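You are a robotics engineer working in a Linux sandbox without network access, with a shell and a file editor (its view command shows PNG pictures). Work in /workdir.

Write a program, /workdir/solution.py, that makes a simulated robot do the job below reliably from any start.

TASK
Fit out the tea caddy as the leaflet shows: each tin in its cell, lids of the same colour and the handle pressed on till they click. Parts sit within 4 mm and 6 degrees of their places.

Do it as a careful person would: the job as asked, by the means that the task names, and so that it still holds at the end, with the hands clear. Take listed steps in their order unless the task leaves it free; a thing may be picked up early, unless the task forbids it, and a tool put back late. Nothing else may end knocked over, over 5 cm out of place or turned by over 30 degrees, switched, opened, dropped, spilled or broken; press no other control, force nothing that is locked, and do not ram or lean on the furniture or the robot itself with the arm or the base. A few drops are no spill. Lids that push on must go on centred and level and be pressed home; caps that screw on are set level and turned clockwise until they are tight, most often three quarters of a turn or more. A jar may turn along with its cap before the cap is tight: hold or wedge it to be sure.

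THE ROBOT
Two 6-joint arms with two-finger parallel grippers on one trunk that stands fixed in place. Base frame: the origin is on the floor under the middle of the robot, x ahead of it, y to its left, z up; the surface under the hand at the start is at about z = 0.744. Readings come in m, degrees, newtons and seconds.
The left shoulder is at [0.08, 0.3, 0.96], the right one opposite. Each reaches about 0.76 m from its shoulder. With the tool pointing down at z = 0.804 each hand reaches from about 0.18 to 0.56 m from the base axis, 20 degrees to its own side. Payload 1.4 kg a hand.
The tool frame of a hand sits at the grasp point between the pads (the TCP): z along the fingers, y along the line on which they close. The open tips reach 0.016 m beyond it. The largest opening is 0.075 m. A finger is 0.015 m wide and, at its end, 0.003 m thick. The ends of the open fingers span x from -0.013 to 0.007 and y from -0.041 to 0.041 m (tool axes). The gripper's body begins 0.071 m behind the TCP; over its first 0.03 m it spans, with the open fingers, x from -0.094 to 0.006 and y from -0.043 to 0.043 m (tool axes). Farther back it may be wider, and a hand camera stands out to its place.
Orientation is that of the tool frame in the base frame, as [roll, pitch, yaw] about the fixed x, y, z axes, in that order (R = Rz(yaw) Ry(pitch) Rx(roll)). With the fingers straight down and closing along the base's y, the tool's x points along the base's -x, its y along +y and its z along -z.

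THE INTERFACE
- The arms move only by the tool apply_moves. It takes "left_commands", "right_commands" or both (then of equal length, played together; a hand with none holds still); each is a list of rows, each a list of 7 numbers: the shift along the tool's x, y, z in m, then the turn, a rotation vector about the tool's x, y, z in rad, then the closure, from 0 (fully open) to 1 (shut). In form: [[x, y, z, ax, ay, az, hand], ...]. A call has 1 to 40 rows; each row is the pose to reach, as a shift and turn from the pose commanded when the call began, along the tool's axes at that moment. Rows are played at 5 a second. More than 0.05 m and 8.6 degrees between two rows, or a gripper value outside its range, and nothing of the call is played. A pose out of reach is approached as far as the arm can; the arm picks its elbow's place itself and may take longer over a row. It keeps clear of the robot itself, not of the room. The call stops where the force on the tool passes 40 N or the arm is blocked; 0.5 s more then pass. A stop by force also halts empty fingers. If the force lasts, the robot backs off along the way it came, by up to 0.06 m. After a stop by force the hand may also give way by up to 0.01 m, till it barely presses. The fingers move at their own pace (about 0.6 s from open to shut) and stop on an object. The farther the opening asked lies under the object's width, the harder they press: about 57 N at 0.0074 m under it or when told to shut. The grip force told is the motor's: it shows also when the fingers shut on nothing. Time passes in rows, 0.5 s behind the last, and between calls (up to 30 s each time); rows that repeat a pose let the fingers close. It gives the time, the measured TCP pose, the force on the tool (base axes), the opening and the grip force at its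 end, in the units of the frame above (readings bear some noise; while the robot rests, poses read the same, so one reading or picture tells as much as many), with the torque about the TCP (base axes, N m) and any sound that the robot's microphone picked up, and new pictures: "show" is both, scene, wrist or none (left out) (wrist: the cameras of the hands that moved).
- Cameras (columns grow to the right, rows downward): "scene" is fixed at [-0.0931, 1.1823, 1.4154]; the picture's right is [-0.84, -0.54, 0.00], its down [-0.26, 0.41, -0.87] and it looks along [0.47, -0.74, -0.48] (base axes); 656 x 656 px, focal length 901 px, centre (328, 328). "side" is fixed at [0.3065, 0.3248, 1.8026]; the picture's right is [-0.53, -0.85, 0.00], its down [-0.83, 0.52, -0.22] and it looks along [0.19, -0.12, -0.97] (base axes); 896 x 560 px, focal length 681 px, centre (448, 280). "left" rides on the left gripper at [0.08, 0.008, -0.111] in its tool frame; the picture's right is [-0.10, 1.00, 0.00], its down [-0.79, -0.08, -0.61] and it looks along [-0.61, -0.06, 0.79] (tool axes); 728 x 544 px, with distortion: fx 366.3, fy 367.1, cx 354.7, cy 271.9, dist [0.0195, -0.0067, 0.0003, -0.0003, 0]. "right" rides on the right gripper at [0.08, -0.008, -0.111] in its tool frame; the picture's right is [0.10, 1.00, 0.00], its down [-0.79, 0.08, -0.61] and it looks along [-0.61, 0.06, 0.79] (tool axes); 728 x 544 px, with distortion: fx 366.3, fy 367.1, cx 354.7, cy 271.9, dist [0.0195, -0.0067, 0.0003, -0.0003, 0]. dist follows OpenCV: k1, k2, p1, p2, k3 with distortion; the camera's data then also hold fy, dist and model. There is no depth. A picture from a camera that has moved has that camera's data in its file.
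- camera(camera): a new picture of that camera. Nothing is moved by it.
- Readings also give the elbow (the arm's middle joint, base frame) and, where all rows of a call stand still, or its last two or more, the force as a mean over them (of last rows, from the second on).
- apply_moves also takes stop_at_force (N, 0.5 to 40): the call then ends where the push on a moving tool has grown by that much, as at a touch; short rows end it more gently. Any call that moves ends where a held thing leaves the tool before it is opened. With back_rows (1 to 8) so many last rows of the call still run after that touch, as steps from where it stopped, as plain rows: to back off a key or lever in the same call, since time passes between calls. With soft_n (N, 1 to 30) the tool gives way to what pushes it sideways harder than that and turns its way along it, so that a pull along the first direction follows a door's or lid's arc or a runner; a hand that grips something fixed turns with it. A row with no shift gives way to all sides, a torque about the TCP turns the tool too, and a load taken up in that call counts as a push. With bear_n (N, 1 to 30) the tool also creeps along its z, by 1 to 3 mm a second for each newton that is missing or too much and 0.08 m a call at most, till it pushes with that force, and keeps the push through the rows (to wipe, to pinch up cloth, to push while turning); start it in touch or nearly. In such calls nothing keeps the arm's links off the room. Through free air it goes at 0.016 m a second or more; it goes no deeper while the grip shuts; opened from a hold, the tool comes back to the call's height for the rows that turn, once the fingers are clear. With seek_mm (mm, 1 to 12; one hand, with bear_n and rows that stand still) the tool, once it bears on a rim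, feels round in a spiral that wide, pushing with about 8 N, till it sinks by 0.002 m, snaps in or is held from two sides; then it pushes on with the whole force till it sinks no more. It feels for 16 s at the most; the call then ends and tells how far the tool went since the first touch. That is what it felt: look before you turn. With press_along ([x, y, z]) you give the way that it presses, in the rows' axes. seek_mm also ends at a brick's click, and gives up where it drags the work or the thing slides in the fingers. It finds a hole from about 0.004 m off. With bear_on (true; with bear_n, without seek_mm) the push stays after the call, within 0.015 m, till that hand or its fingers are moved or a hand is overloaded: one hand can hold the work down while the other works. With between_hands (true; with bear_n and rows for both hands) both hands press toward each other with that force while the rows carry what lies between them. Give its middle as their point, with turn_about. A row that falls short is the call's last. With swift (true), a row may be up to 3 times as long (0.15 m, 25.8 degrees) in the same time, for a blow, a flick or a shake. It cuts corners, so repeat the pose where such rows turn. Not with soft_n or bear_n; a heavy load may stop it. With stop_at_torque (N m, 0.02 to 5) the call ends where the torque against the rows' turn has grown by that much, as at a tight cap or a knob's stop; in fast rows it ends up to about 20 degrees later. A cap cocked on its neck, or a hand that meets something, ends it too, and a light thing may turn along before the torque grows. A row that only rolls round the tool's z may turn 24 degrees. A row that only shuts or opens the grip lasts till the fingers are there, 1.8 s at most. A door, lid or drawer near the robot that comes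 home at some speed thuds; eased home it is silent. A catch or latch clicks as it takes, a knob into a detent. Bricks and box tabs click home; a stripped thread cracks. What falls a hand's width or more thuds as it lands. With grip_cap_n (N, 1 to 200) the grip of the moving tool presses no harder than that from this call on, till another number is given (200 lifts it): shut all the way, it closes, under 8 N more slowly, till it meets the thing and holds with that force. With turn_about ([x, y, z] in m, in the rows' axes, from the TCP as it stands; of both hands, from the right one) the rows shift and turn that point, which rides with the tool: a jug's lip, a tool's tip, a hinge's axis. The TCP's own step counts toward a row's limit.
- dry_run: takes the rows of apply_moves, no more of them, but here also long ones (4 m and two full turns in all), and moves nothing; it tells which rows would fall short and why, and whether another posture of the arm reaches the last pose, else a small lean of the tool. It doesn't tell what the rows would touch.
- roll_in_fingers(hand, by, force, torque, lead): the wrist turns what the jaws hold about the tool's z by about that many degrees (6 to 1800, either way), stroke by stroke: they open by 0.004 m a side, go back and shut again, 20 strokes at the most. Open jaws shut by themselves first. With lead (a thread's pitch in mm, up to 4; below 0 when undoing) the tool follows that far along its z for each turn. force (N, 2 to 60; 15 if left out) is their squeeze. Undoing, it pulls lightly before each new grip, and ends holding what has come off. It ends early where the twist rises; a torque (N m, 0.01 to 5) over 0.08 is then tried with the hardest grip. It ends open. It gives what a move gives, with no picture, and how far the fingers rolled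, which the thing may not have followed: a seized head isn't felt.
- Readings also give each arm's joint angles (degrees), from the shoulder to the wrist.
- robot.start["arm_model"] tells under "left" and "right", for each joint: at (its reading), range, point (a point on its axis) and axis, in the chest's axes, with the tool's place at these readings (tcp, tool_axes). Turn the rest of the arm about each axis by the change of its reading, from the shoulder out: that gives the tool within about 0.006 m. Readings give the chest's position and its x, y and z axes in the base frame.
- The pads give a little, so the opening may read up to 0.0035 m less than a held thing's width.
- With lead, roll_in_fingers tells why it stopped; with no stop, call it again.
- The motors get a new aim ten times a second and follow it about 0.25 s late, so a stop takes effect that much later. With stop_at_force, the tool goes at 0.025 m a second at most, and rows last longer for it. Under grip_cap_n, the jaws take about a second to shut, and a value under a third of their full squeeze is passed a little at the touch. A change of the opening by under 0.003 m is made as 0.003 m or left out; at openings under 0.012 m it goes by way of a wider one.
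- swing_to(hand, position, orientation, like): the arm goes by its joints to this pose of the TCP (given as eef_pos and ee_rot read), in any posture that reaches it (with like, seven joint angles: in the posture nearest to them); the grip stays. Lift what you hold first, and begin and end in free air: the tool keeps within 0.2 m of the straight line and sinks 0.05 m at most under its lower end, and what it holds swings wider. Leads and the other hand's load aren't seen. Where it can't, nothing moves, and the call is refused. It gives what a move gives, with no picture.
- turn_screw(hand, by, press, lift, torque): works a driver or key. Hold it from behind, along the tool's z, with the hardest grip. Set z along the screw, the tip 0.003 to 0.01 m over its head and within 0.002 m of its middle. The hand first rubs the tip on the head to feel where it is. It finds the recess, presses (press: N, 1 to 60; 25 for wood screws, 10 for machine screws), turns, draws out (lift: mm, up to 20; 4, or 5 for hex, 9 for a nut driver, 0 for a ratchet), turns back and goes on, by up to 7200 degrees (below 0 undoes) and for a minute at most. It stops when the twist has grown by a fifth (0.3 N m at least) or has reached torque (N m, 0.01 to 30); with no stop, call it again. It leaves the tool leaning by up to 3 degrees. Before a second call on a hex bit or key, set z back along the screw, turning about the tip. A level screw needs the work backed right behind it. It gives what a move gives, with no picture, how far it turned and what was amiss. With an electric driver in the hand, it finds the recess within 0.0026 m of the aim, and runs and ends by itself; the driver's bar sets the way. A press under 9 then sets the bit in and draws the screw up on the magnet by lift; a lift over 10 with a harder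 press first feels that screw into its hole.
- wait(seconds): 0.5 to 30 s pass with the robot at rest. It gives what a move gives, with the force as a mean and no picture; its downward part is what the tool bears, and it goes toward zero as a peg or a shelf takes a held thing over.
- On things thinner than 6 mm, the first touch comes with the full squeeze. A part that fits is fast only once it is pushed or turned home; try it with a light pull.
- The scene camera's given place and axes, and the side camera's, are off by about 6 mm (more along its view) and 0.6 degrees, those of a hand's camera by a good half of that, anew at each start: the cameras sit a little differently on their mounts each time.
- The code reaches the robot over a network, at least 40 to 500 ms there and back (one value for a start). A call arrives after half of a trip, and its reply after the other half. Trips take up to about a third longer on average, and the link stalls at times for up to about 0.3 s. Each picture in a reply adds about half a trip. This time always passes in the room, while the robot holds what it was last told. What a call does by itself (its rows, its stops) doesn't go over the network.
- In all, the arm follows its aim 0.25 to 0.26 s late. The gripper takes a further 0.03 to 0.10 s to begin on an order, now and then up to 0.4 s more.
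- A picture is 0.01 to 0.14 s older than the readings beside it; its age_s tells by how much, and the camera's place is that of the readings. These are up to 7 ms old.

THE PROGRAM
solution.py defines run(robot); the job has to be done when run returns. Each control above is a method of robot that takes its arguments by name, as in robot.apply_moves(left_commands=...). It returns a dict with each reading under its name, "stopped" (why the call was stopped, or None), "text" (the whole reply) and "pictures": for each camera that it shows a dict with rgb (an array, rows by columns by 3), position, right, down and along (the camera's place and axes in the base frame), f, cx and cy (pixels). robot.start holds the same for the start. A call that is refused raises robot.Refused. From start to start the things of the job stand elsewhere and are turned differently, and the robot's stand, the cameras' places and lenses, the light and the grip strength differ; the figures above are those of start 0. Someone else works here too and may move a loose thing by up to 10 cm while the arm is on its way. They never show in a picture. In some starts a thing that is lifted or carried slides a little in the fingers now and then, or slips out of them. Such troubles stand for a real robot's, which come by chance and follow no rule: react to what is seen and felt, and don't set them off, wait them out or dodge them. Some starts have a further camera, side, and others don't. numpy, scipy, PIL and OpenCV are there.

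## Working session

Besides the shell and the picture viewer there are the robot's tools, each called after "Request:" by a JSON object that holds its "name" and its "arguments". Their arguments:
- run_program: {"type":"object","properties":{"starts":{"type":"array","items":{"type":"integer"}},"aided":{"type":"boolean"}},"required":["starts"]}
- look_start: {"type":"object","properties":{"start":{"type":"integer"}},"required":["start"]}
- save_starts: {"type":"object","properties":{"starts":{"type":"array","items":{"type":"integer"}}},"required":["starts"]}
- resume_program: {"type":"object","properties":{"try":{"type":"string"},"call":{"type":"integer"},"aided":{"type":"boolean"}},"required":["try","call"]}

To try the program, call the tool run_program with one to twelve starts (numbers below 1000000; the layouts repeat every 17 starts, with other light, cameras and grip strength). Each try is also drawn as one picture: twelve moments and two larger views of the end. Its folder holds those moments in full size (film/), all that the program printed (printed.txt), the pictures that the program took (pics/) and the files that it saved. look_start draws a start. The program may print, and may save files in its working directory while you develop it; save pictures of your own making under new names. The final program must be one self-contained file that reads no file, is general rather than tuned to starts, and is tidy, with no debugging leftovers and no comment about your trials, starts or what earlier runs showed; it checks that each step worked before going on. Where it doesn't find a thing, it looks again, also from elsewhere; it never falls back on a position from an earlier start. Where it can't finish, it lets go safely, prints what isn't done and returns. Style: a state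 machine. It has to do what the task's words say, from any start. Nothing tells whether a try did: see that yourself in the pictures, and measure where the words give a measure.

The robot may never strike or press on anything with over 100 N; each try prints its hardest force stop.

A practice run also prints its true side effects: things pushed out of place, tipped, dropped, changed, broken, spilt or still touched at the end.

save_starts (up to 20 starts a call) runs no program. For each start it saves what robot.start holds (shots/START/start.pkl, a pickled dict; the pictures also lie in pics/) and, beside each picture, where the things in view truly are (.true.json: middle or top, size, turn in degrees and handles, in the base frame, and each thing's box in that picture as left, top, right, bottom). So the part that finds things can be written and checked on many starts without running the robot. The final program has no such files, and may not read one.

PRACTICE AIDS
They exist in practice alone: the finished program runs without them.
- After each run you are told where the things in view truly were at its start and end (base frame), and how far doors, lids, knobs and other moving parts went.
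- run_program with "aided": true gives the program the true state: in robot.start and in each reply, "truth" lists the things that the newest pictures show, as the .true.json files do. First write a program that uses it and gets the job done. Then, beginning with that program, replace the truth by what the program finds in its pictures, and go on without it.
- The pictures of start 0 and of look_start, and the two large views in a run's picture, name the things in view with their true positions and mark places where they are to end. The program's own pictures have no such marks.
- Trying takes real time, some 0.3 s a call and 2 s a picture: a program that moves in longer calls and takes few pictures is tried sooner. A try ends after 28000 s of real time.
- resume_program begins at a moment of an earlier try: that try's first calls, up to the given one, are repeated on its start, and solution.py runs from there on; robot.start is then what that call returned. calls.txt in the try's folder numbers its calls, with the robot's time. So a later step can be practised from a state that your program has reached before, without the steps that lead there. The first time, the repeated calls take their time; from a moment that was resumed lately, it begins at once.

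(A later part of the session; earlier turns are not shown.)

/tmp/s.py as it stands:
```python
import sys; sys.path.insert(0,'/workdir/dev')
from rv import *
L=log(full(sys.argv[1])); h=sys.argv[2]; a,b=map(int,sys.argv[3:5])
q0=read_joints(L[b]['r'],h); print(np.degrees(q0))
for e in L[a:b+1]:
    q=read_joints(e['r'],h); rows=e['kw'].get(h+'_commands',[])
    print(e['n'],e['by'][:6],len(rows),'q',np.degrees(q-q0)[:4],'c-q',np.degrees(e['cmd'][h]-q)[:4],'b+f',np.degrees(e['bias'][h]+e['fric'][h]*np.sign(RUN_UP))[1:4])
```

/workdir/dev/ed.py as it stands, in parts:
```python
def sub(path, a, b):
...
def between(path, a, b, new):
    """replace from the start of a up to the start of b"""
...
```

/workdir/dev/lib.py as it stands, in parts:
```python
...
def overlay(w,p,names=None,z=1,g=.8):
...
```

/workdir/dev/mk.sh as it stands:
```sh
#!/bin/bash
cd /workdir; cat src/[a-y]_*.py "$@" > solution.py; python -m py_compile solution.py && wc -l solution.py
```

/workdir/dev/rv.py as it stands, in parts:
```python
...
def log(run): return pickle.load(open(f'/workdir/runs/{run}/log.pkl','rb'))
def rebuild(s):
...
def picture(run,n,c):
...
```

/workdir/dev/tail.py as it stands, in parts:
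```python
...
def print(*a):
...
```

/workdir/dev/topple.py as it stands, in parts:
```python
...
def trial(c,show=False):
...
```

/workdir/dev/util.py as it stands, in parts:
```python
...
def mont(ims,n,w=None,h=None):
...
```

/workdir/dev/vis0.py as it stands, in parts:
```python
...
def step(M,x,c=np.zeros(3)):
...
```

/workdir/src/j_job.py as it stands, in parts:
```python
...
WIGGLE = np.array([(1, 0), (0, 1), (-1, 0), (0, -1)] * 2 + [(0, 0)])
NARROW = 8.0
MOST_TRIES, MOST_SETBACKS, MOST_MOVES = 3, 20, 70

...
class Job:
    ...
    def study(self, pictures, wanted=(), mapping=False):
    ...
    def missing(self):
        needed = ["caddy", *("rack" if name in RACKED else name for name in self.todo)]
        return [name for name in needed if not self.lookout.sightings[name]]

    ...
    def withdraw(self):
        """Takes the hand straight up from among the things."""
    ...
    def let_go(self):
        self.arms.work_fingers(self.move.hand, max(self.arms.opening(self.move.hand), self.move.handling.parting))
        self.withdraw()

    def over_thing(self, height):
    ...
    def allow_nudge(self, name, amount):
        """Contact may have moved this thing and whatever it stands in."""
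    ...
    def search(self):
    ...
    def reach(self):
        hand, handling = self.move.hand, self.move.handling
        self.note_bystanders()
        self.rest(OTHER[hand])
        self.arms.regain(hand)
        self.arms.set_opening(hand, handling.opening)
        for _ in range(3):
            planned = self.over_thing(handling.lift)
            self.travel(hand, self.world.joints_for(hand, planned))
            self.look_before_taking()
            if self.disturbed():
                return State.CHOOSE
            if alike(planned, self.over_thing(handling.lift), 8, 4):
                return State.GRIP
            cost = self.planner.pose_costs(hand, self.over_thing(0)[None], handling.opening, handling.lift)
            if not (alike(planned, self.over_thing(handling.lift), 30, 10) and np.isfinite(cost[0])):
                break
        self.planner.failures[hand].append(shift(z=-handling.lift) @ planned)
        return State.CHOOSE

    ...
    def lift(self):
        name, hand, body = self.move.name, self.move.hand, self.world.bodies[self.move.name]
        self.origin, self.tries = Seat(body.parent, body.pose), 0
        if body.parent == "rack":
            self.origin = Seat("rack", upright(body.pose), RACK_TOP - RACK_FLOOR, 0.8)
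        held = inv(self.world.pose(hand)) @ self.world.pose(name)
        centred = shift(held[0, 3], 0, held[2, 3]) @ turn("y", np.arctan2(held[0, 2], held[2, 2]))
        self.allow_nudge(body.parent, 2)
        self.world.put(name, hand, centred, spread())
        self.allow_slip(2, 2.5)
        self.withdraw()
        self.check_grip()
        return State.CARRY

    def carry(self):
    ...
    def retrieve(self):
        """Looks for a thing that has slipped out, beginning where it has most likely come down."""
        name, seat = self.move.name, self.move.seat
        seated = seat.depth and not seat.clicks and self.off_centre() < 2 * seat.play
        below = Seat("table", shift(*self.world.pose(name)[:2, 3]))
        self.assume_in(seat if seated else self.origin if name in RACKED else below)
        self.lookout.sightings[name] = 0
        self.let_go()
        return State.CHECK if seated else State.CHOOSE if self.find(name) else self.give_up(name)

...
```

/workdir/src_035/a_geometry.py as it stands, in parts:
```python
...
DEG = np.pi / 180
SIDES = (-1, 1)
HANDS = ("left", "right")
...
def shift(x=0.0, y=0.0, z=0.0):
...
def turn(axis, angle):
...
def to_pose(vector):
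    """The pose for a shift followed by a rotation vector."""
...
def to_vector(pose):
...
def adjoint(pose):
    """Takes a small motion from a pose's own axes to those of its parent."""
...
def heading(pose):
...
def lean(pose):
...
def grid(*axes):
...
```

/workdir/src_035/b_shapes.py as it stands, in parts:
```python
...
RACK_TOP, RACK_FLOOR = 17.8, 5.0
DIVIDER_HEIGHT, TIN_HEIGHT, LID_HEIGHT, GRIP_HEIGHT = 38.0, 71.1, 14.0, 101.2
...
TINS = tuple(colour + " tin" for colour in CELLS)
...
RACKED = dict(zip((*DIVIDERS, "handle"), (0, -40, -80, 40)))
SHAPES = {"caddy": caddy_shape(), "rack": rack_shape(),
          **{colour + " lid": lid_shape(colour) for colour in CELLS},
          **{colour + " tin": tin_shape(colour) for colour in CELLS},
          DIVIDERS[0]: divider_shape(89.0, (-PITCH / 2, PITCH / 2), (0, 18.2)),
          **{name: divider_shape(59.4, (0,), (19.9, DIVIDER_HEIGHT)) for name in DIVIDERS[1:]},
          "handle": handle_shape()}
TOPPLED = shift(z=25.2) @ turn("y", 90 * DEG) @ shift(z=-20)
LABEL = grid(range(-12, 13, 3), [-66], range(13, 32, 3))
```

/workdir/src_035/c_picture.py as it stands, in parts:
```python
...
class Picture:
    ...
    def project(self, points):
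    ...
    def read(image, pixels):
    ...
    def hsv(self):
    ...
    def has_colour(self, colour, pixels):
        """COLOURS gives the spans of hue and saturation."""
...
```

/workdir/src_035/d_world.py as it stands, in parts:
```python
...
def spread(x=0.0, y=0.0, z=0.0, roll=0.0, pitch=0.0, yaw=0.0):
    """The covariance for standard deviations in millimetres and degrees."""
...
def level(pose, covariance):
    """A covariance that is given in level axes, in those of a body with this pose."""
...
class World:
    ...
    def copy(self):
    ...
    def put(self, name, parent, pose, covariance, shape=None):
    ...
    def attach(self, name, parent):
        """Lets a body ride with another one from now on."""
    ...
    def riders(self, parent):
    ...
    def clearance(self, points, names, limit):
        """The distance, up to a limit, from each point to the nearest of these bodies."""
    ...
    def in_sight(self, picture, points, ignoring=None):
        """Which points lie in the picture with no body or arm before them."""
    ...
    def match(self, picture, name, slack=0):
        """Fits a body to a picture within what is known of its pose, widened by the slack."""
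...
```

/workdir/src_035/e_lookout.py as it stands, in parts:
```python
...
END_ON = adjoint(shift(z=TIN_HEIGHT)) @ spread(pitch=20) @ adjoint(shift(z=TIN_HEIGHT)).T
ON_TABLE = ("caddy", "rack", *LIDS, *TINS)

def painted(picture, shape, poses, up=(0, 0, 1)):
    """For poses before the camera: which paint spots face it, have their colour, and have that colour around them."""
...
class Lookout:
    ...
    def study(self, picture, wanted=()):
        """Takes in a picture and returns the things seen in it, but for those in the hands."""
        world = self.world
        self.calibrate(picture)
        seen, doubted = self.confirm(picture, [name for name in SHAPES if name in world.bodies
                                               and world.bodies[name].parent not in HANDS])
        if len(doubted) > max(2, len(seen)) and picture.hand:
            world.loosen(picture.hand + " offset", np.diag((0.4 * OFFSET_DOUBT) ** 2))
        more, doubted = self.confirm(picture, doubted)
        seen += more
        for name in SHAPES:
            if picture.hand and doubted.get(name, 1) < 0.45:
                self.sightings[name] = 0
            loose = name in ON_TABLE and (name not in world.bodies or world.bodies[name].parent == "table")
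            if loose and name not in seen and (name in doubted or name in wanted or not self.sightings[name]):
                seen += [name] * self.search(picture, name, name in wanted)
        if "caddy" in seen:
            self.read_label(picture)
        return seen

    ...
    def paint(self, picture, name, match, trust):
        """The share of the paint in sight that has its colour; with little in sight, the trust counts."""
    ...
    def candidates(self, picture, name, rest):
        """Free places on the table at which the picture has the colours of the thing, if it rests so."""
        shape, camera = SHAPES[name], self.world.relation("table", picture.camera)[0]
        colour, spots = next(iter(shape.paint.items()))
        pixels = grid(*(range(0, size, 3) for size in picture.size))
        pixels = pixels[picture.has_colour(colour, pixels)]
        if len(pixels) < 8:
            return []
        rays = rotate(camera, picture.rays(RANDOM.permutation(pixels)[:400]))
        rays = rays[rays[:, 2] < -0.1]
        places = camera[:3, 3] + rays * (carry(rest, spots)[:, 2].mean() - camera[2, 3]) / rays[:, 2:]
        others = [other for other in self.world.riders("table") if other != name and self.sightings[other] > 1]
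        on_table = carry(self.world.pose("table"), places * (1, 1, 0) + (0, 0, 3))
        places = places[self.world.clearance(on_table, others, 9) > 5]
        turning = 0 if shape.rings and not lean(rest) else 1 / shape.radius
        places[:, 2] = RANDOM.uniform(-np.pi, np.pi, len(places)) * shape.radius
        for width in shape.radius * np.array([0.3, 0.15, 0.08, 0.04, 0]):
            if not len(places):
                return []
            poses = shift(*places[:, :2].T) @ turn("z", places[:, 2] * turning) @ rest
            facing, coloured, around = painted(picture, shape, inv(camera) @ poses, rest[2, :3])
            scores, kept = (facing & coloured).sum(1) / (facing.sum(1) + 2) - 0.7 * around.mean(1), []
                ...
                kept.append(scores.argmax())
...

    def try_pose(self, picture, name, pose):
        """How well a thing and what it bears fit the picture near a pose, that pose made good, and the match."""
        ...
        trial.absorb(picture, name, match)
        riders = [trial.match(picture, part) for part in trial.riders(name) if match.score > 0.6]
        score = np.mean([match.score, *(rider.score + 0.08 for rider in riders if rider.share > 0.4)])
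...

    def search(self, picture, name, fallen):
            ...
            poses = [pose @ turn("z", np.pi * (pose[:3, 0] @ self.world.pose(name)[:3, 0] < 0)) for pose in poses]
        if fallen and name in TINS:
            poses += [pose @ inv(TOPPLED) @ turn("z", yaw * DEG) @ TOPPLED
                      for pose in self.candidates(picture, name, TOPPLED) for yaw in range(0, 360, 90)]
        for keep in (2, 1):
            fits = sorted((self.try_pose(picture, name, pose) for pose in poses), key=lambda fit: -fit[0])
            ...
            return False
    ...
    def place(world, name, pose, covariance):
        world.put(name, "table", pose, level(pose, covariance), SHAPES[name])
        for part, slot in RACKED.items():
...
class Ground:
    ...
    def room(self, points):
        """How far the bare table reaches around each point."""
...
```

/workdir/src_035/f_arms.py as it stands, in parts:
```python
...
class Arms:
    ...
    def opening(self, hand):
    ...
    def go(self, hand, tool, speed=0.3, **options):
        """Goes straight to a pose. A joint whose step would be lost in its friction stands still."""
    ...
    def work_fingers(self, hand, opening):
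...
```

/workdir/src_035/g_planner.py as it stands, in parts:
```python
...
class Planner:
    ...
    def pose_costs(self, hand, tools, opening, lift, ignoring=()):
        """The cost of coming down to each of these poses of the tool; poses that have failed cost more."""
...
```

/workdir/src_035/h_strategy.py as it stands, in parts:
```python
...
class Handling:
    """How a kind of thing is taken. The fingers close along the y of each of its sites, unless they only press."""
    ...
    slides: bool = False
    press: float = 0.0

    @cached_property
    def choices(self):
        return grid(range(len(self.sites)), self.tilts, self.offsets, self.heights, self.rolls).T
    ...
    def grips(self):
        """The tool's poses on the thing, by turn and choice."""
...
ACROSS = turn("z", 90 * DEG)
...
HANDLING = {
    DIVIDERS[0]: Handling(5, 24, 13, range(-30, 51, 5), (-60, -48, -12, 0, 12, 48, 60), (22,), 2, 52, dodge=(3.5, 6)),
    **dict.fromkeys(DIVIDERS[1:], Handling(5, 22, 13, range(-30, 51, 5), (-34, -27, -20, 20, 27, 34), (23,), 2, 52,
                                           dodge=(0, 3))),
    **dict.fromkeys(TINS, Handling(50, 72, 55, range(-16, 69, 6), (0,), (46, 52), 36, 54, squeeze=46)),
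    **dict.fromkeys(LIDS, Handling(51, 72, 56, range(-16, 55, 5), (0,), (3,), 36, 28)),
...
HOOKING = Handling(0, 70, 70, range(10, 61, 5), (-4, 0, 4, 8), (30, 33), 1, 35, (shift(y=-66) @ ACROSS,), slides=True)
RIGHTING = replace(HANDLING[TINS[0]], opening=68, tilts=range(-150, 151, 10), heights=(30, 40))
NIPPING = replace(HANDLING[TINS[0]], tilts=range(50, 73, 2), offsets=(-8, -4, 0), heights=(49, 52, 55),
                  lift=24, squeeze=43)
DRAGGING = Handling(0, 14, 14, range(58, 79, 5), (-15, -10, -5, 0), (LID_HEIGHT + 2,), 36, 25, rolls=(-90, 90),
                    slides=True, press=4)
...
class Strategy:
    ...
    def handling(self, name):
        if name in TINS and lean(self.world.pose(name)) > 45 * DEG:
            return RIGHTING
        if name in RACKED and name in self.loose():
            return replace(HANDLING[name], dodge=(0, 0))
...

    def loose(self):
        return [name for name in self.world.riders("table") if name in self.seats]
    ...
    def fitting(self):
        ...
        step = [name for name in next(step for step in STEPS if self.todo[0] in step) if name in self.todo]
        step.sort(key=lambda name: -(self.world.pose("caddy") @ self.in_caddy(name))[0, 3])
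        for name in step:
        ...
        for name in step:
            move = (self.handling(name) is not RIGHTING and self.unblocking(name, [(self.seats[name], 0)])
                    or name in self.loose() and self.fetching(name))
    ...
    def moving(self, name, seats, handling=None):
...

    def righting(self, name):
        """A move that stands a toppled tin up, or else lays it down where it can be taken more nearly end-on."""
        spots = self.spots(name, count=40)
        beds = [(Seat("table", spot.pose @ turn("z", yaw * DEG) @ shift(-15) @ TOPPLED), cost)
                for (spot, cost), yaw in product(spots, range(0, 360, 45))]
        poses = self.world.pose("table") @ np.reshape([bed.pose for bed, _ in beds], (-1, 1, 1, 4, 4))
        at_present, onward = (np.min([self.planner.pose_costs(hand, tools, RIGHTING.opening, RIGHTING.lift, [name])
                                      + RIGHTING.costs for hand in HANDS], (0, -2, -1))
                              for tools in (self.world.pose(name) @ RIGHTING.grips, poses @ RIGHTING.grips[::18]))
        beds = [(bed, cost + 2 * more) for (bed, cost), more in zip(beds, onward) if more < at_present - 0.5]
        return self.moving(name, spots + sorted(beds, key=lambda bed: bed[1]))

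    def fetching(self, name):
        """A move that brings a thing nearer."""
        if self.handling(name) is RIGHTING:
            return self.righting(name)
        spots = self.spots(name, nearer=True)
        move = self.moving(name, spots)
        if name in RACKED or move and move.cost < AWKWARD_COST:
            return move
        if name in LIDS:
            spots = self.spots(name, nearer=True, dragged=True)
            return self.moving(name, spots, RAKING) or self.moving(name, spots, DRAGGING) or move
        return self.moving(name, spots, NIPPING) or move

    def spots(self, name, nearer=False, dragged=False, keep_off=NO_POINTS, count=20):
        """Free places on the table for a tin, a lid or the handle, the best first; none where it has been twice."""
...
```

View /workdir/v/a.png

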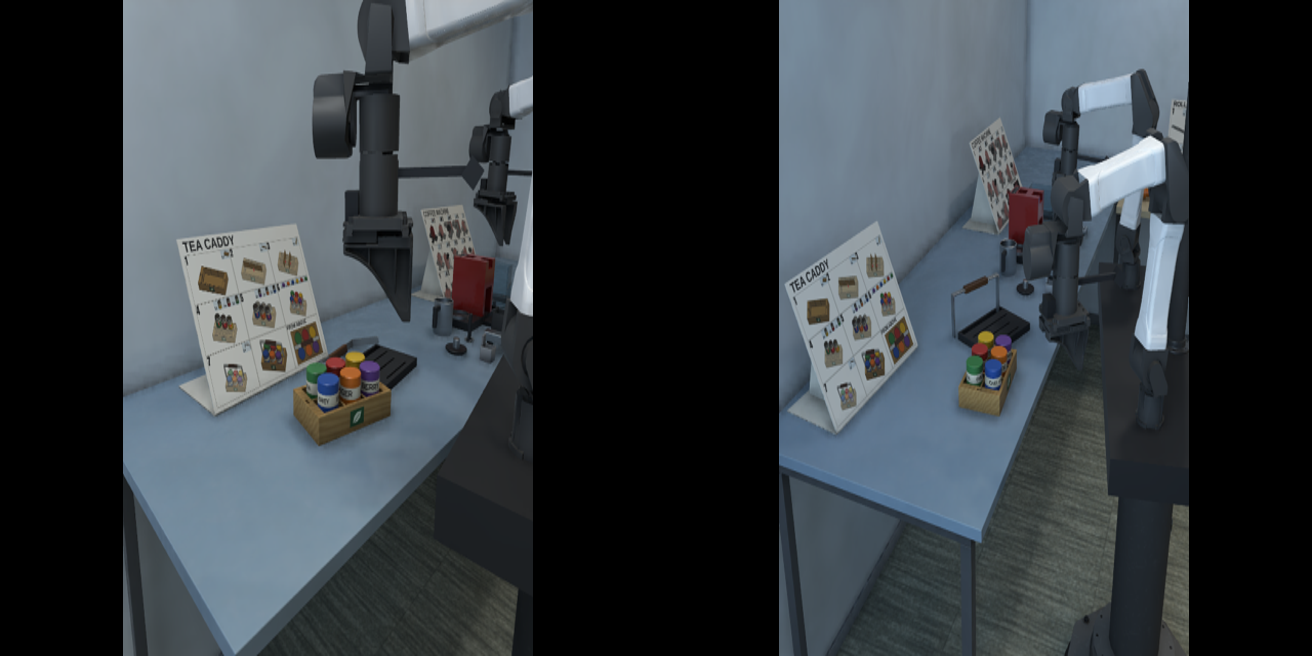

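```bash
cd /workdir && python - <<'EOF'
import glob,re,collections
c=collections.Counter(); n=0
for f in sorted(glob.glob('runs/0*_start*/log.txt')):
    cur=None; L=open(f).read().split('\n'); n+= len(L)>500
    for l in L:
        m=re.search(r'== MOVE (.*) (left|right) ->',l)
        if m: cur=m[1].split()[-1]
        if 'PRINT' in l and ('left the tool' in l or 'slipped' in l): c[cur, l.split('PRINT ')[1].split(':')[0]]+=1
print(n,c)
EOF
cat dev/st.py; cat dev/res.py; cat dev/cont.py; sed -n '/^COLOURS/,/^$/p;/def has_colour/,/^$/p' src/c_picture.py; grep "look" runs/038_start147/log.txt | awk -F'[[ ]' '$2>468 && $2<516' | cut -c1-40 | tr '\n' ';'; echo;  grep "look" runs/038_start150/log.txt | awk -F'[[ ]' '$2>558 && $2<580' | cut -c1-30 | tr '\n' ';'
```

```text
111 Counter({('tin', 'LIFT'): 20, ('tin', 'CARRY'): 4, ('handle', 'CARRY'): 2, ('lid', 'LIFT'): 1, ('handle', 'LIFT'): 1})
"""helpers: strategy/planner from a logged world; top view drawing"""
import sys; sys.path.insert(0,'/workdir/dev')
from rv import *
def state(run,n):
    run=full(run);e=next(e for e in log(run)[n::-1] if 'world' in e);w,L=rebuild(e['world']);G=Ground()
    G.views,G.votes=pickle.load(open(f'/workdir/runs/{run}/map.pkl','rb'));w0,_=rebuild(next(e for e in log(run)[8:] if 'world' in e)['world']);G.finish(w0)
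    w.take_stance({h:(read_joints(log(run)[n]['r'],h),round(log(run)[n]['r'][h+'_width']*1e3,1)) for h in HANDS})
    P=Planner(w,G);return w,G,P,Strategy(P)
def top(w,G,z=0.9):
    im=np.full((int(700*z),int(1100*z),3),255,np.uint8);px=lambda p:np.c_[(550-p[:,1])*z,(900-p[:,0])*z].astype(np.int32)
    for c,r,h in zip(px(G.cells),G.reaches.ravel(),G.heights.ravel()):
        if r or h: cv2.circle(im,tuple(c),4,(200,200,255) if h else (225,225,225),-1)
    col=dict(green=(0,160,0),red=(0,0,220),yellow=(0,200,220),blue=(220,80,0),orange=(0,130,255),purple=(160,0,160))
    for n in SHAPES:
        if n in w.bodies:
            pts=px(carry(w.pose(n),np.vstack(SHAPES[n].solids)));cv2.drawContours(im,[cv2.convexHull(pts)],0,col.get(n.split()[0],(0,0,0)),-1 if 'tin' in n else 2)
    return im
"""res.py run call script : build a solution that restores the job's state at a look call; the script defines test(job)"""
import sys; sys.path.insert(0,'/workdir/dev')
from st import *
import base64,zlib,os
run,n=sys.argv[1],int(sys.argv[2]); e=log(full(run))[n]; assert 'world' in e
w,G,P,S=state(run,n)
def plain(x):
    if isinstance(x,np.ndarray): return ('@',x.tolist())
    if isinstance(x,dict): return {k:plain(v) for k,v in x.items()}
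    if isinstance(x,(tuple,list)): return [plain(v) for v in x]
    return x
blob=base64.b64encode(zlib.compress(pickle.dumps(plain(dict(w=e['world'],reaches=G.reaches,heights=G.heights,bias=e['bias'],fric=e['fric'])))))
open('/tmp/res_tail.py','w').write('''
import base64 as _b64, zlib as _zl
def _un(x):
    if isinstance(x, tuple): return np.array(x[1])
    if isinstance(x, dict): return {k: _un(v) for k, v in x.items()}
    return [_un(v) for v in x] if isinstance(x, list) else x
def main(job):
    d = _un(_pk.loads(_zl.decompress(_b64.b64decode(%r)))); s = d['w']; w = job.world; sh = {n: b.shape for n, b in w.bodies.items()}
    w.bodies = {n: Body(p, T, SHAPES.get(n) or sh.get(n)) for n, (p, T) in s['bodies'].items()}
    w.spans, w.values, w.covariance, w.slack = s['spans'], s['values'], s['cov'], s['slack']
    job.lookout.sightings = {n: 2 * (n in w.bodies) for n in SHAPES}; job.ground.reaches, job.ground.heights = d['reaches'], d['heights']
    job.todo = [n for n in job.todo if w.bodies[n].parent in ('table', 'rack', *HANDS)]
    for h in HANDS: job.arms.set_opening(h, 0 if w.riders(h) else job.arms.opening(h)); job.arms.regain(h)
    job.look(*HANDS)
    test(job)
'''%blob+open(sys.argv[3]).read())
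os.system('dev/mk.sh dev/tail.py /tmp/res_tail.py')
def test(job):
    w = job.world
    if w.bodies['green tin'].parent == 'caddy':
        job.front = min(SIDES, key=lambda f: norm((leaflet(f)['green tin'].pose - w.bodies['green tin'].pose)[:3, 3])); job.strategy.seats = leaflet(job.front)
    job.strategy.arranged = True
    job.survey = lambda: State.CHOOSE
    job.moves = MOST_MOVES - LEFT
    job.run()
COLOURS = {"red": ((-20, 11), (0.3, 1)), "orange": ((13, 31), (0.45, 1)), "yellow": ((39, 65), (0.4, 1)),
           "green": ((100, 175), (0.25, 1)), "blue": ((212, 234), (0.45, 1)), "purple": ((242, 305), (0.24, 1)),
           "wood": ((26, 48), (0.3, 0.8)), "brown": ((0, 30), (0.2, 0.75))}

    def has_colour(self, colour, pixels):
        """COLOURS gives the spans of hue and saturation."""
        column, row = np.clip(np.round(pixels), 0, self.size - 1).astype(int).T
        hue, saturation, value = self.hsv[row, column].T
        if colour == "dark":
            return (saturation < 0.35) & (value < 0.65 * np.percentile(self.hsv[::8, ::8, 2], 80))
        (first, last), (least, most) = COLOURS[colour]
        if colour == "blue":
            least = np.clip(self.table_saturation + 0.2, least, 0.7)
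        return ((hue - first) % 360 <= last - first) & (saturation >= least) & (saturation <= most) & (value > 0.1)

[472 1137]   look rls ca ra 11 ;[474 1143]   look rls ca ra 11 ;[476 1152]   look rls ca ra 11 ;[479 1163]   look lrs ca ra 9 ;[481 1169]   look lrs ca ra 9 ;[484 1179]   look rls ca ra 11 ;[487 1188]   look lrs ca ra 9 ;[489 1196]   look lrs ca ra 9 ;[491 1207]   look lrs ca ra 6 ;[494 1216]   look rls ca ra 11 ;[496 1225]   look rls ca ra 11 ;[499 1236]   look lrs ca ra 9 ;[501 1244]   look lrs ca ra 9 ;[504 1254]   look rls ca ra 11 ;[514 1277]   look r ca ra 6 ;
[562 1472]   look rls ca ra 7 ;[564 1477]   look rls ca ra 7 ;[566 1482]   look rls ca ra 8 ;[569 1496]   look lrs ca ra 11;[571 1506]   look lrs ca ra 8 ;[574 1518]   look rls ca ra 7 ;[577 1531]   look lrs ca ra 9 ;[579 1542]   look lrs ca ra 14;
```

```bash
cd /workdir && cat dev/rv.py | cut -c1-260; python - <<'EOF'
import sys; sys.path.insert(0,'/workdir/dev')
from rv import *
import glob
for f in sorted(glob.glob('runs/0*_start*/log.txt')):
    cur=None
    for l in open(f):
        if '== MOVE' in l: cur=l
        if 'PRINT' in l and ('left the tool' in l or 'slipped' in l) and ' tin ' not in cur.split('->')[0]: print(f,l[:80].strip())
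EOF
```

```text
"""rv.py run:call:cam ...  overlay after re-studying the picture from the saved state (suffix :0 = before, :n = no overlay)"""
import sys; sys.path.insert(0,'/workdir/dev')
from lib import *
import functools
@functools.lru_cache(None)
def log(run): return pickle.load(open(f'/workdir/runs/{run}/log.pkl','rb'))
def rebuild(s):
    w=World(s['stance']);sh={n:b.shape for n,b in w.bodies.items()}
    w.bodies={n:Body(p,T.copy(),SHAPES.get(n) or sh.get(n)) for n,(p,T) in s['bodies'].items()}
    w.spans=dict(s['spans']);w.values=deepcopy(s['values']);w.covariance=s['cov'].astype(float).copy();w.slack=deepcopy(s['slack'])
    for h in HANDS: k=w.spans[h+' sag'].start; w.covariance[k,k]=w.covariance[k,k] or SAG_DOUBT[0]**2
    L=Lookout(World(s['stance']));L.world=w;L.sightings={n:int(n in w.bodies) for n in SHAPES};return w,L
def picture(run,n,c):
    d=dict(log(run)[n]['r']['pictures'][c]);k=sum(c in e['r']['pictures'] for e in log(run)[:n]);d['rgb']=cv2.imread(sorted(glob.glob(f'/workdir/runs/{run}/pics/*_{c}.png'),key=lambda f:int(f.split('/')[-1].split('_')[0]))[k])[:,:,::-1];return Picture(c,d)
CAM={'l':'left','r':'right','s':'scene','t':'side'}
def full(run): a,b=run.split('_');return '%03d_start%s'%(int(a),b.replace('start',''))
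if __name__=='__main__':
    ims=[]
    for a in sys.argv[1:]:
        run,n,c,*o=a.split(':');run=full(run);n=next(e['n'] for e in log(run)[int(n):] if 'world' in e and CAM[c] in e['r']['pictures']);p=picture(run,n,CAM[c]);w,L=rebuild(log(run)[n]['world'])
        out=[]
        for k in SHAPES:
            if k in w.bodies:
                m=w.match(p,k)
                if m.score and (not SHAPES[k].rings or w.bodies[k].parent!='table' or m.score<.6): out.append('%s %.2f/%.2f/%.0f/%.1f'%(''.join(x[:2] for x in k.split()),m.score,m.share,m.surprise,L.paint(p,k,m,1)))
        print(a,'; '.join(out).replace('0.','.'))
        if not o: L.study(p)
        im=overlay(w,p,['x'] if o==['n'] else None)
        if p.hand: im=im[::-1,::-1].copy()
        cv2.putText(im,a,(5,20),0,.6,(0,0,255),2);ims.append(im)
    cv2.imwrite('/workdir/v/a.png',mont(ims,2 if len(ims)>1 else 1,728,544) if len(ims)<5 else mont(ims,3,546,408))
runs/028_start43/log.txt [454 1109] PRINT LIFT: stopped in row 7 (left hand): the held thing left the too
runs/034_start129/log.txt [65 1860] PRINT LIFT: stopped in row 8 (right hand): the held thing left the too
runs/038_start147/log.txt [469 1131] PRINT CARRY: stopped in row 7 (right hand): the held thing left the t
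runs/038_start150/log.txt [559 1465] PRINT CARRY: stopped in row 7 (right hand): the held thing left the t
```

```bash
cd /workdir && export OMP_NUM_THREADS=1 && python - <<'EOF'
import sys; sys.path.insert(0,'/workdir/dev')
from rv import *
ims=[]
for run,n,c in (('038_start147',472,'right'),('038_start147',476,'right'),('038_start147',514,'right'),('038_start150',562,'right')):
    p=picture(run,n,c); w,L=rebuild(log(run)[n]['world']); im=overlay(w,p,['x'])
    px=grid(*(range(0,s,4) for s in p.size)); px=px[p.has_colour('brown',px)].astype(int); im[px[:,1],px[:,0]]=(0,255,0)
    ims.append(im[::-1,::-1].copy())
cv2.imwrite('/workdir/v/a.png',mont(ims,2,728,544))
EOF
```

```text
(no output)
```

View /workdir/v/a.png

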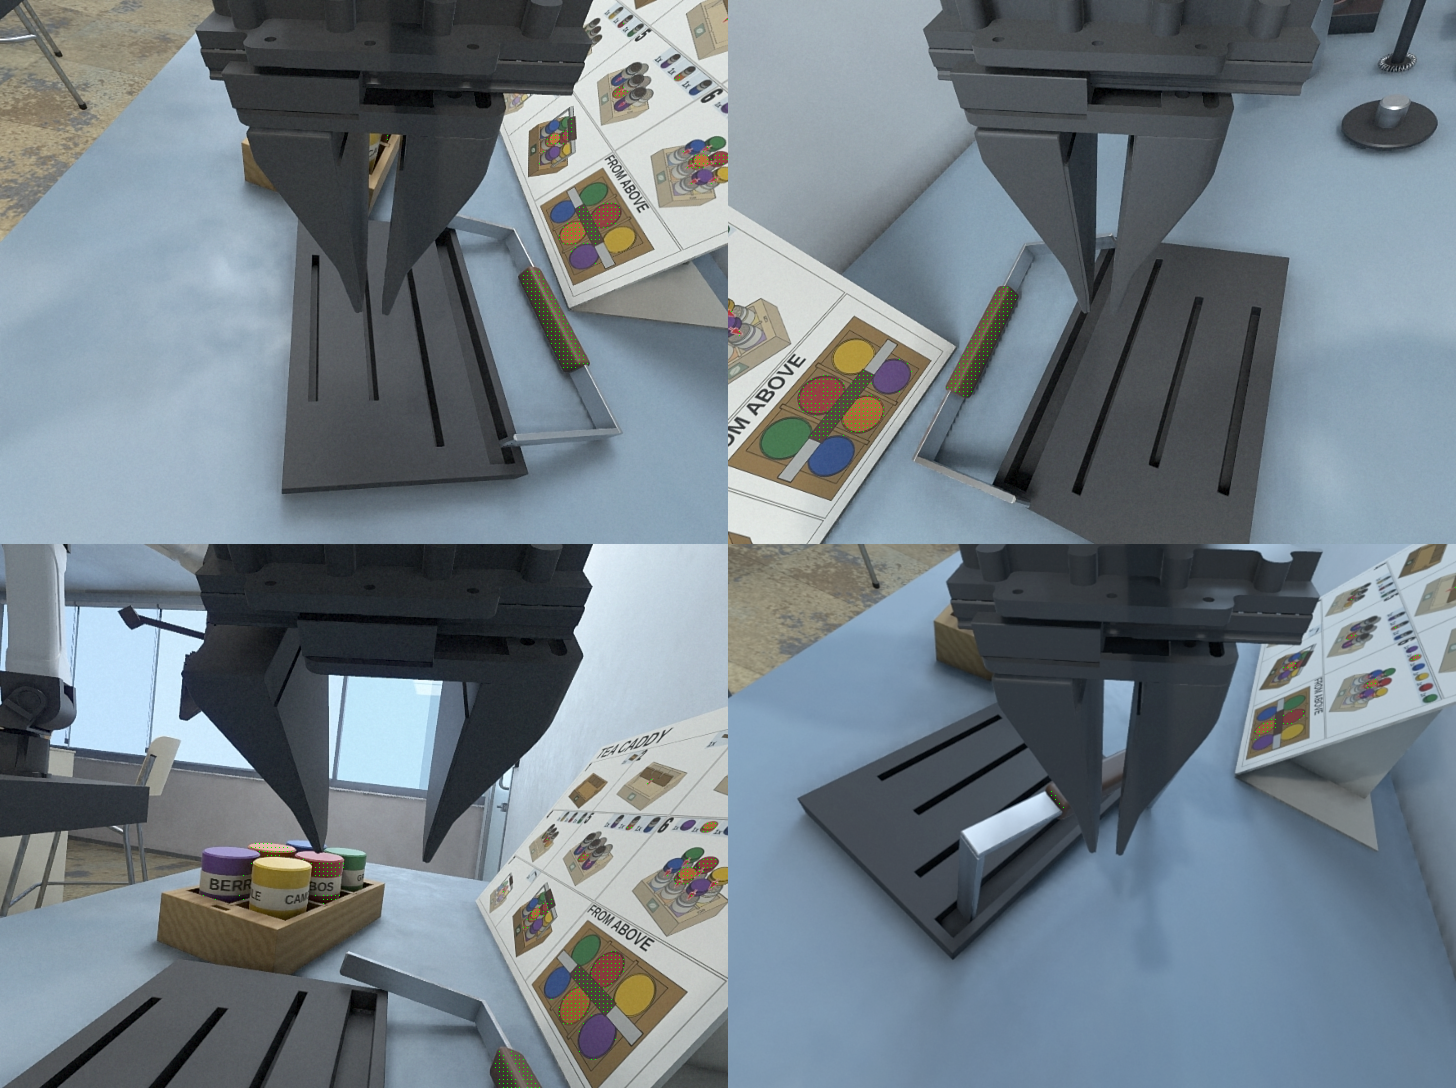

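```bash
cd /workdir && cat dev/ed.py | head -20 && cd dev && python - <<'EOF'
from ed import *
sub(B,'''TOPPLED = shift(z=25.2) @ turn("y", 90 * DEG) @ shift(z=-20)
''','''LYING = {**dict.fromkeys(TINS, [shift(z=25.2) @ turn("y", 90 * DEG) @ shift(z=-20)]),
         "handle": [shift(z=8.9 + under) @ turn("x", angle * DEG) @ shift(z=-GRIP_HEIGHT)
                    for under, angle in ((0, 90), (0, 102), (RACK_TOP, 85))]}
''')
sub(E,'''ON_TABLE = (''','''TUMBLE = adjoint(shift(z=GRIP_HEIGHT)) @ spread(4, 4, 4, 5, 3, 3) @ adjoint(shift(z=GRIP_HEIGHT)).T
RACK_TURNED = shift(y=-39.7) @ turn("z", np.pi)
ON_TABLE = (''')
sub(E,'''            loose = name in ON_TABLE and (name not in world.bodies or world.bodies[name].parent == "table")
''','''            loose = world.bodies[name].parent == "table" if name in world.bodies else name in ON_TABLE
''')
sub(E,'''        others = [other for other in self.world.riders("table") if other != name and self.sightings[other] > 1]
''','''        others = [other for other in self.world.riders("table")
                  if other != name and self.sightings[other] > 1 and (name, other) != ("handle", "rack")]
''')
sub(E,'''        if fallen and name in TINS:
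            poses += [pose @ inv(TOPPLED) @ turn("z", yaw * DEG) @ TOPPLED
                      for pose in self.candidates(picture, name, TOPPLED) for yaw in range(0, 360, 90)]
''','''        if name == "rack":
            poses += [pose @ RACK_TURNED for pose in poses]
        for rest in LYING.get(name, []) * fallen:
            poses += [pose @ inv(rest) @ turn("z", yaw * DEG) @ rest for pose in self.candidates(picture, name, rest)
                      for yaw in range(0, 360, 90 if name in TINS else 180)]
''')
sub(E,'''level(pose, covariance), SHAPES[name])''','''level(pose, covariance) + TUMBLE * (name == "handle"), SHAPES[name])''')

sub(H,'''    press: float = 0.0

''','''    press: float = 0.0
    backing: float = 0.0

''')
sub(H,'''RIGHTING = replace(HANDLING[TINS[0]], opening=68, tilts=range(-150, 151, 10), heights=(30, 40))
''','''RIGHTING = replace(HANDLING[TINS[0]], opening=68, tilts=range(-150, 151, 10), heights=(30, 40))
BY_A_LEG = Handling(4, 30, 30, range(-160, 161, 10), (-4, 4), (30, 45, 60), 2, 40,
                    tuple(shift(side * 98.7) @ ACROSS for side in SIDES), backing=45)
''')
sub(H,'''        if name in TINS and lean(self.world.pose(name)) > 45 * DEG:
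            return RIGHTING
''','''        if self.toppled(name):
            return RIGHTING if name in TINS else BY_A_LEG
''')
sub(H,'''    def loose(self):''','''    def toppled(self, name):
        return lean(self.world.pose(name)) > 45 * DEG

    def loose(self):''')
sub(H,'''        step.sort(key=''','''        if "handle" in step and self.toppled("handle"):
            return self.righting("handle")
        step.sort(key=''')
sub(H,'''self.handling(name) is not RIGHTING and''','''not self.toppled(name) and''')
sub(H,'''        if self.handling(name) is RIGHTING:
''','''        if self.toppled(name):
''')
s=open(H).read(); a=s.index('    def righting('); b=s.index('    def fetching(')
s=s[:a]+'''    def righting(self, name):
        """A move that stands a toppled thing up, or else lays it down where it can be taken more nearly end-on."""
        handling, spots, lying = self.handling(name), self.spots(name, count=40), LYING[name][0]
        stands = spots if name in TINS else self.turned(name, spots, np.eye(4), range(0, 180, 45))
        beds = self.turned(name, spots, lying, range(0, 360, 45))
        poses = self.world.pose("table") @ np.reshape([bed.pose for bed, _ in beds], (-1, 1, 1, 4, 4))
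        at_present, onward = (
            np.min([self.planner.pose_costs(hand, tools, handling.opening, handling.lift, [name]) + handling.costs
                    for hand in HANDS], (0, -2, -1))
            for tools in (self.world.pose(name) @ handling.grips, poses @ handling.grips[::handling.spins // 2]))
        beds = [(bed, cost + 2 * more) for (bed, cost), more in zip(beds, onward) if more < at_present - 0.5]
        return self.moving(name, stands + sorted(beds, key=lambda bed: bed[1]))

    def turned(self, name, spots, rest, yaws):
        """Seats at the spots for a thing that rests so, at each of these headings that leaves it room."""
        world, shape, seats = self.world, SHAPES[name], []
        others = [other for other in world.riders("table") if other != name]
        centred = shift(*-carry(rest, [shape.middle])[0, :2]) @ rest
        for (spot, cost), yaw in product(spots, yaws):
            pose = spot.pose @ turn("z", yaw * DEG) @ centred
            points = carry(world.pose("table") @ pose, grid(*np.linspace(shape.low, shape.high, 5).T))
            if self.ground.room(points).min() > 0 and world.clearance(points, others, 80).min() > 10:
                seats.append((replace(spot, pose=pose), cost))
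        return seats

'''+s[b:]; open(H,'w').write(s)

sub(J,'''        needed = ["caddy", *("rack" if name in RACKED else name for name in self.todo)]
''','''        racked = set(RACKED) - set(self.strategy.loose())
        needed = ["caddy", *("rack" if name in racked else name for name in self.todo)]
''')
sub(J,'''        self.arms.work_fingers(self.move.hand, max(self.arms.opening(self.move.hand), self.move.handling.parting))
        self.withdraw()
''','''        hand, handling = self.move.hand, self.move.handling
        self.arms.work_fingers(hand, max(self.arms.opening(hand), handling.parting))
        if handling.backing and self.clear_height:
            with suppress(OutOfReach):
                self.arms.go(hand, self.world.pose(hand) @ shift(z=-handling.backing))
        self.withdraw()
''')
sub(J,'''        held = inv(self.world.pose(hand)) @ self.world.pose(name)
        centred = shift(held[0, 3], 0, held[2, 3]) @ turn("y", np.arctan2(held[0, 2], held[2, 2]))
        self.allow_nudge(body.parent, 2)
        self.world.put(name, hand, centred, spread())
''','''        missed_by = to_vector(inv(self.world.pose(hand)) @ self.over_thing(0))
        self.allow_nudge(body.parent, 2)
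        self.world.put(name, hand, to_pose(missed_by * ALONG_PADS) @ inv(self.move.hold), spread())
''')
sub(J,'''NARROW = 8.0
''','''ALONG_PADS = np.array([1, 0, 1, 0, 1, 0])
NARROW = 8.0
''')
sub(J,'''        self.lookout.sightings[name] = 0
        self.let_go()
''','''        if name == "handle" and not seated:
            self.world.attach(name, "table")
        self.lookout.sightings[name] = 0
        self.let_go()
''')
EOF
cd /workdir; grep -n TOPPLED src/*.py; dev/mk.sh dev/tail.py; grep -h -A12 "MOVE long div" runs/038_start14[89]/log.txt | grep fingers; cat > /tmp/hs.py <<'EOF'
import sys,time; sys.path.insert(0,'/workdir/dev')
from rv import *
for run,lo,hi in (('038_start147',470,500),('038_start150',560,590)):
    for e in log(run)[lo:hi]:
        if 'world' in e:
            out=[]
            for c in e['r']['pictures']:
                w,L=rebuild(e['world']); w.attach('handle','table'); L.sightings={n:2 for n in SHAPES}; L.sightings['handle']=0
                p=picture(run,e['n'],c)
                if 'handle' in L.study(p,['handle']):
                    T=w.bodies['handle'].pose; g=carry(T,[(0,0,GRIP_HEIGHT)])[0]
                    out.append('%s %.2f %d,%d,%d h%d l%d'%(c[0],w.match(p,'handle').score,*g,heading(T)/DEG%180,lean(T)/DEG))
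            print(e['n'],' | '.join(out))
EOF
OMP_NUM_THREADS=1 python /tmp/hs.py
```

```text
def sub(path, a, b):
    path=path if path.startswith('/') else '/workdir/'+path
    s=open(path).read(); assert s.count(a)==1,(path,a,s.count(a)); open(path,'w').write(s.replace(a,b))
def between(path, a, b, new):
    """replace from the start of a up to the start of b"""
    path=path if path.startswith('/') else '/workdir/'+path
    s=open(path).read(); assert s.count(a)==1,(path,a,s.count(a)); i=s.index(a); j=s.index(b,i+1) if b else len(s); open(path,'w').write(s[:i]+new+s[j:])
A,B,C,D,E,F,G,H,J=['src/%s.py'%n for n in 'a_geometry b_shapes c_picture d_world e_lookout f_arms g_planner h_strategy j_job'.split()]
src/h_strategy.py:284:        beds = [(Seat("table", spot.pose @ turn("z", yaw * DEG) @ shift(-15) @ TOPPLED), cost)
2410 solution.py
[83 213]   fingers 0.00 4.10 58.50
[56 142]   fingers 0.00 4.40 51.70
472 s 0.68 684,-91,2 h93 l65 | r 0.55 669,-60,6 h96 l96
474 s 0.61 651,-24,20 h88 l65 | r 0.68 665,-60,10 h92 l103
476 r 0.61 665,-60,11 h91 l94
479 s 0.65 643,-25,24 h93 l66 | l 0.65 663,-61,10 h92 l104
481 s 0.68 679,-81,5 h92 l65
484 s 0.66 655,-44,18 h93 l65
487 s 0.68 691,-100,-1 h92 l65
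489 s 0.68 683,-89,3 h93 l65
491 
494 s 0.68 678,-80,5 h93 l65
496 s 0.70 684,-91,2 h93 l65
499 l 0.60 666,-61,9 h92 l103
562 
564 
566 s 0.68 602,-279,98 h44 l2
569 s 0.69 601,-276,99 h44 l2
571 
574 s 0.67 601,-275,99 h44 l1
577 
579 
581 
584 
586 s 0.66 602,-279,97 h44 l2
589 Traceback (most recent call last):
  File "<stdin>", line 55, in <module>
FileNotFoundError: [Errno 2] No such file or directory: 'src/h_strategy.py'
```

```bash
cd /workdir/dev && python - <<'EOF'
from ed import *
between(H,'    def righting(','    def fetching(','''    def righting(self, name):
        """A move that stands a toppled thing up, or else lays it down where it can be taken more nearly end-on."""
        handling, spots = self.handling(name), self.spots(name, count=40)
        stands = spots if name in TINS else self.turned(name, spots, np.eye(4), range(0, 180, 45))
        beds = self.turned(name, spots, LYING[name][0], range(0, 360, 45))
        poses = self.world.pose("table") @ np.reshape([bed.pose for bed, _ in beds], (-1, 1, 1, 4, 4))
        at_present, onward = (
            np.min([self.planner.pose_costs(hand, tools, handling.opening, handling.lift, [name]) + handling.costs
                    for hand in HANDS], (0, -2, -1))
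            for tools in (self.world.pose(name) @ handling.grips, poses @ handling.grips[::handling.spins // 2]))
        beds = [(bed, cost + 2 * more) for (bed, cost), more in zip(beds, onward) if more < at_present - 0.5]
        return self.moving(name, stands + sorted(beds, key=lambda bed: bed[1]))

    def turned(self, name, spots, rest, yaws):
        """Seats at the spots for a thing that rests so, at each of these headings that leaves it room."""
        world, shape, seats = self.world, SHAPES[name], []
        others = [other for other in world.riders("table") if other != name]
        centred = shift(*-carry(rest, [shape.middle])[0, :2]) @ rest
        for (spot, cost), yaw in product(spots, yaws):
            pose = spot.pose @ turn("z", yaw * DEG) @ centred
            points = carry(world.pose("table") @ pose, grid(*np.linspace(shape.low, shape.high, 5).T))
            if self.ground.room(points).min() > 0 and world.clearance(points, others, 80).min() > 10:
                seats.append((replace(spot, pose=pose), cost))
        return seats

''')
sub(J,'''        needed = ["caddy", *("rack" if name in RACKED else name for name in self.todo)]
''','''        racked = set(RACKED) - set(self.strategy.loose())
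        needed = ["caddy", *("rack" if name in racked else name for name in self.todo)]
''')
sub(J,'''        self.arms.work_fingers(self.move.hand, max(self.arms.opening(self.move.hand), self.move.handling.parting))
        self.withdraw()
''','''        hand, handling = self.move.hand, self.move.handling
        self.arms.work_fingers(hand, max(self.arms.opening(hand), handling.parting))
        if handling.backing and self.clear_height:
            with suppress(OutOfReach):
                self.arms.go(hand, self.world.pose(hand) @ shift(z=-handling.backing))
        self.withdraw()
''')
sub(J,'''        held = inv(self.world.pose(hand)) @ self.world.pose(name)
        centred = shift(held[0, 3], 0, held[2, 3]) @ turn("y", np.arctan2(held[0, 2], held[2, 2]))
        self.allow_nudge(body.parent, 2)
        self.world.put(name, hand, centred, spread())
''','''        missed_by = to_vector(inv(self.world.pose(hand)) @ self.over_thing(0))
        self.allow_nudge(body.parent, 2)
        self.world.put(name, hand, to_pose(missed_by * ALONG_PADS) @ inv(self.move.hold), spread())
''')
sub(J,'''NARROW = 8.0
''','''ALONG_PADS = np.array([1, 0, 1, 0, 1, 0])
NARROW = 8.0
''')
sub(J,'''        self.lookout.sightings[name] = 0
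        self.let_go()
''','''        if name == "handle" and not seated:
            self.world.attach(name, "table")
        self.lookout.sightings[name] = 0
        self.let_go()
''')
sub(E,'''        riders = [trial.match(picture, part)''','''        if not -8 < carry(trial.bodies[name].pose, np.vstack(SHAPES[name].solids))[:, 2].min() < RACK_TOP + 8:
            return 0, pose, match
        riders = [trial.match(picture, part)''')
EOF
cd /workdir; dev/mk.sh dev/tail.py; cat > /tmp/hs2.py <<'EOF'
import sys,time; sys.path.insert(0,'/workdir/dev')
from rv import *
run='038_start150'; ims=[]
e=log(run)[566]; w,L=rebuild(e['world']); w.attach('handle','table'); L.sightings['handle']=0; L.study(picture(run,566,'scene'),['handle']); T=w.bodies['handle'].pose
for n in (562,564,566,569,571,574):
    e=log(run)[n]
    for c in HANDS:
        w,L=rebuild(e['world']); w.attach('handle','table'); L.sightings={k:2 for k in SHAPES}; p=picture(run,n,c); L.study(p)
        s,P,m=L.try_pose(p,'handle',T)
        if m.share>.2:
            cs=L.candidates(p,'handle',np.eye(4))
            print(n,c,'%.2f %.2f share %.2f ext %d paint %.2f'%(s,m.score,m.share,m.extent,L.paint(p,'handle',m,0) if m.score else 0),[(int(norm((x-T)[:2,3])),int(heading(x)/DEG%180)) for x in cs])
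EOF
OMP_NUM_THREADS=1 python /tmp/hs2.py; OMP_NUM_THREADS=1 python /tmp/hs.py | awk 'NF>1'
```

```text
2432 solution.py
562 right 0.00 0.36 share 0.55 ext 132 paint 0.10 [(197, 55)]
564 right 0.00 0.61 share 0.57 ext 120 paint 0.00 []
566 right 0.00 0.49 share 0.97 ext 222 paint 0.08 [(201, 60), (234, 13)]
569 right 0.00 0.65 share 0.51 ext 87 paint 0.00 [(280, 84), (204, 56), (190, 172)]
571 right 0.00 0.65 share 0.50 ext 85 paint 0.17 [(205, 171), (460, 170)]
574 right 0.00 0.42 share 0.61 ext 177 paint 0.00 [(234, 45), (240, 40)]
474 r 0.68 665,-60,10 h92 l103
476 r 0.61 665,-60,11 h91 l94
479 l 0.65 663,-61,10 h92 l104
499 l 0.60 666,-61,9 h92 l103
574 s 0.67 601,-274,100 h44 l1
```

```bash
cd /workdir; cat > /tmp/hs3.py <<'EOF'
import sys,time; sys.path.insert(0,'/workdir/dev')
from rv import *
run='038_start150'; ims=[]
e=log(run)[574]; w,L=rebuild(e['world']); T=shift(601,-275,0)@turn('z',44*DEG)
for n in (562,564,566,574):
    e=log(run)[n]; c='right'
    w,L=rebuild(e['world']); w.attach('handle','table'); L.sightings={k:2 for k in SHAPES}; p=picture(run,n,c); L.study(p)
    s,P,m=L.try_pose(p,'handle',T)
    sp=SHAPES['handle'].spots; f=painted(p,SHAPES['handle'],m.pose)[0]&w.in_sight(p,carry(w.pose(p.camera)@m.pose,sp),'handle')
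    px=p.project(carry(m.pose,sp[f])).round().astype(int); h=p.hsv[px[:,1],px[:,0]]
    print(n,'%.2f'%m.score,' '.join('%d/%d/%d'%(a,b*100,v*100) for a,b,v in h[::2]))
    w.bodies['handle'].pose=inv(w.pose('table'))@w.pose(p.camera)@m.pose
    ims.append(overlay(w,p,['handle'])[::-1,::-1].copy())
cv2.imwrite('/workdir/v/a.png',mont(ims,2,728,544))
EOF
OMP_NUM_THREADS=1 python /tmp/hs3.py; sed -n '/class Picture/,/def project/p' src/c_picture.py | grep -n -i "hsv\|balance\|grey"
```

```text
562 0.41 209/20/54
564 0.72 17/13/22 14/18/18 305/3/22
566 0.63 262/4/26 263/4/26 269/4/27 353/7/28 334/6/29
574 0.43 210/32/33 344/5/12 350/3/11 304/3/11 208/14/79 338/4/29 277/2/31
```

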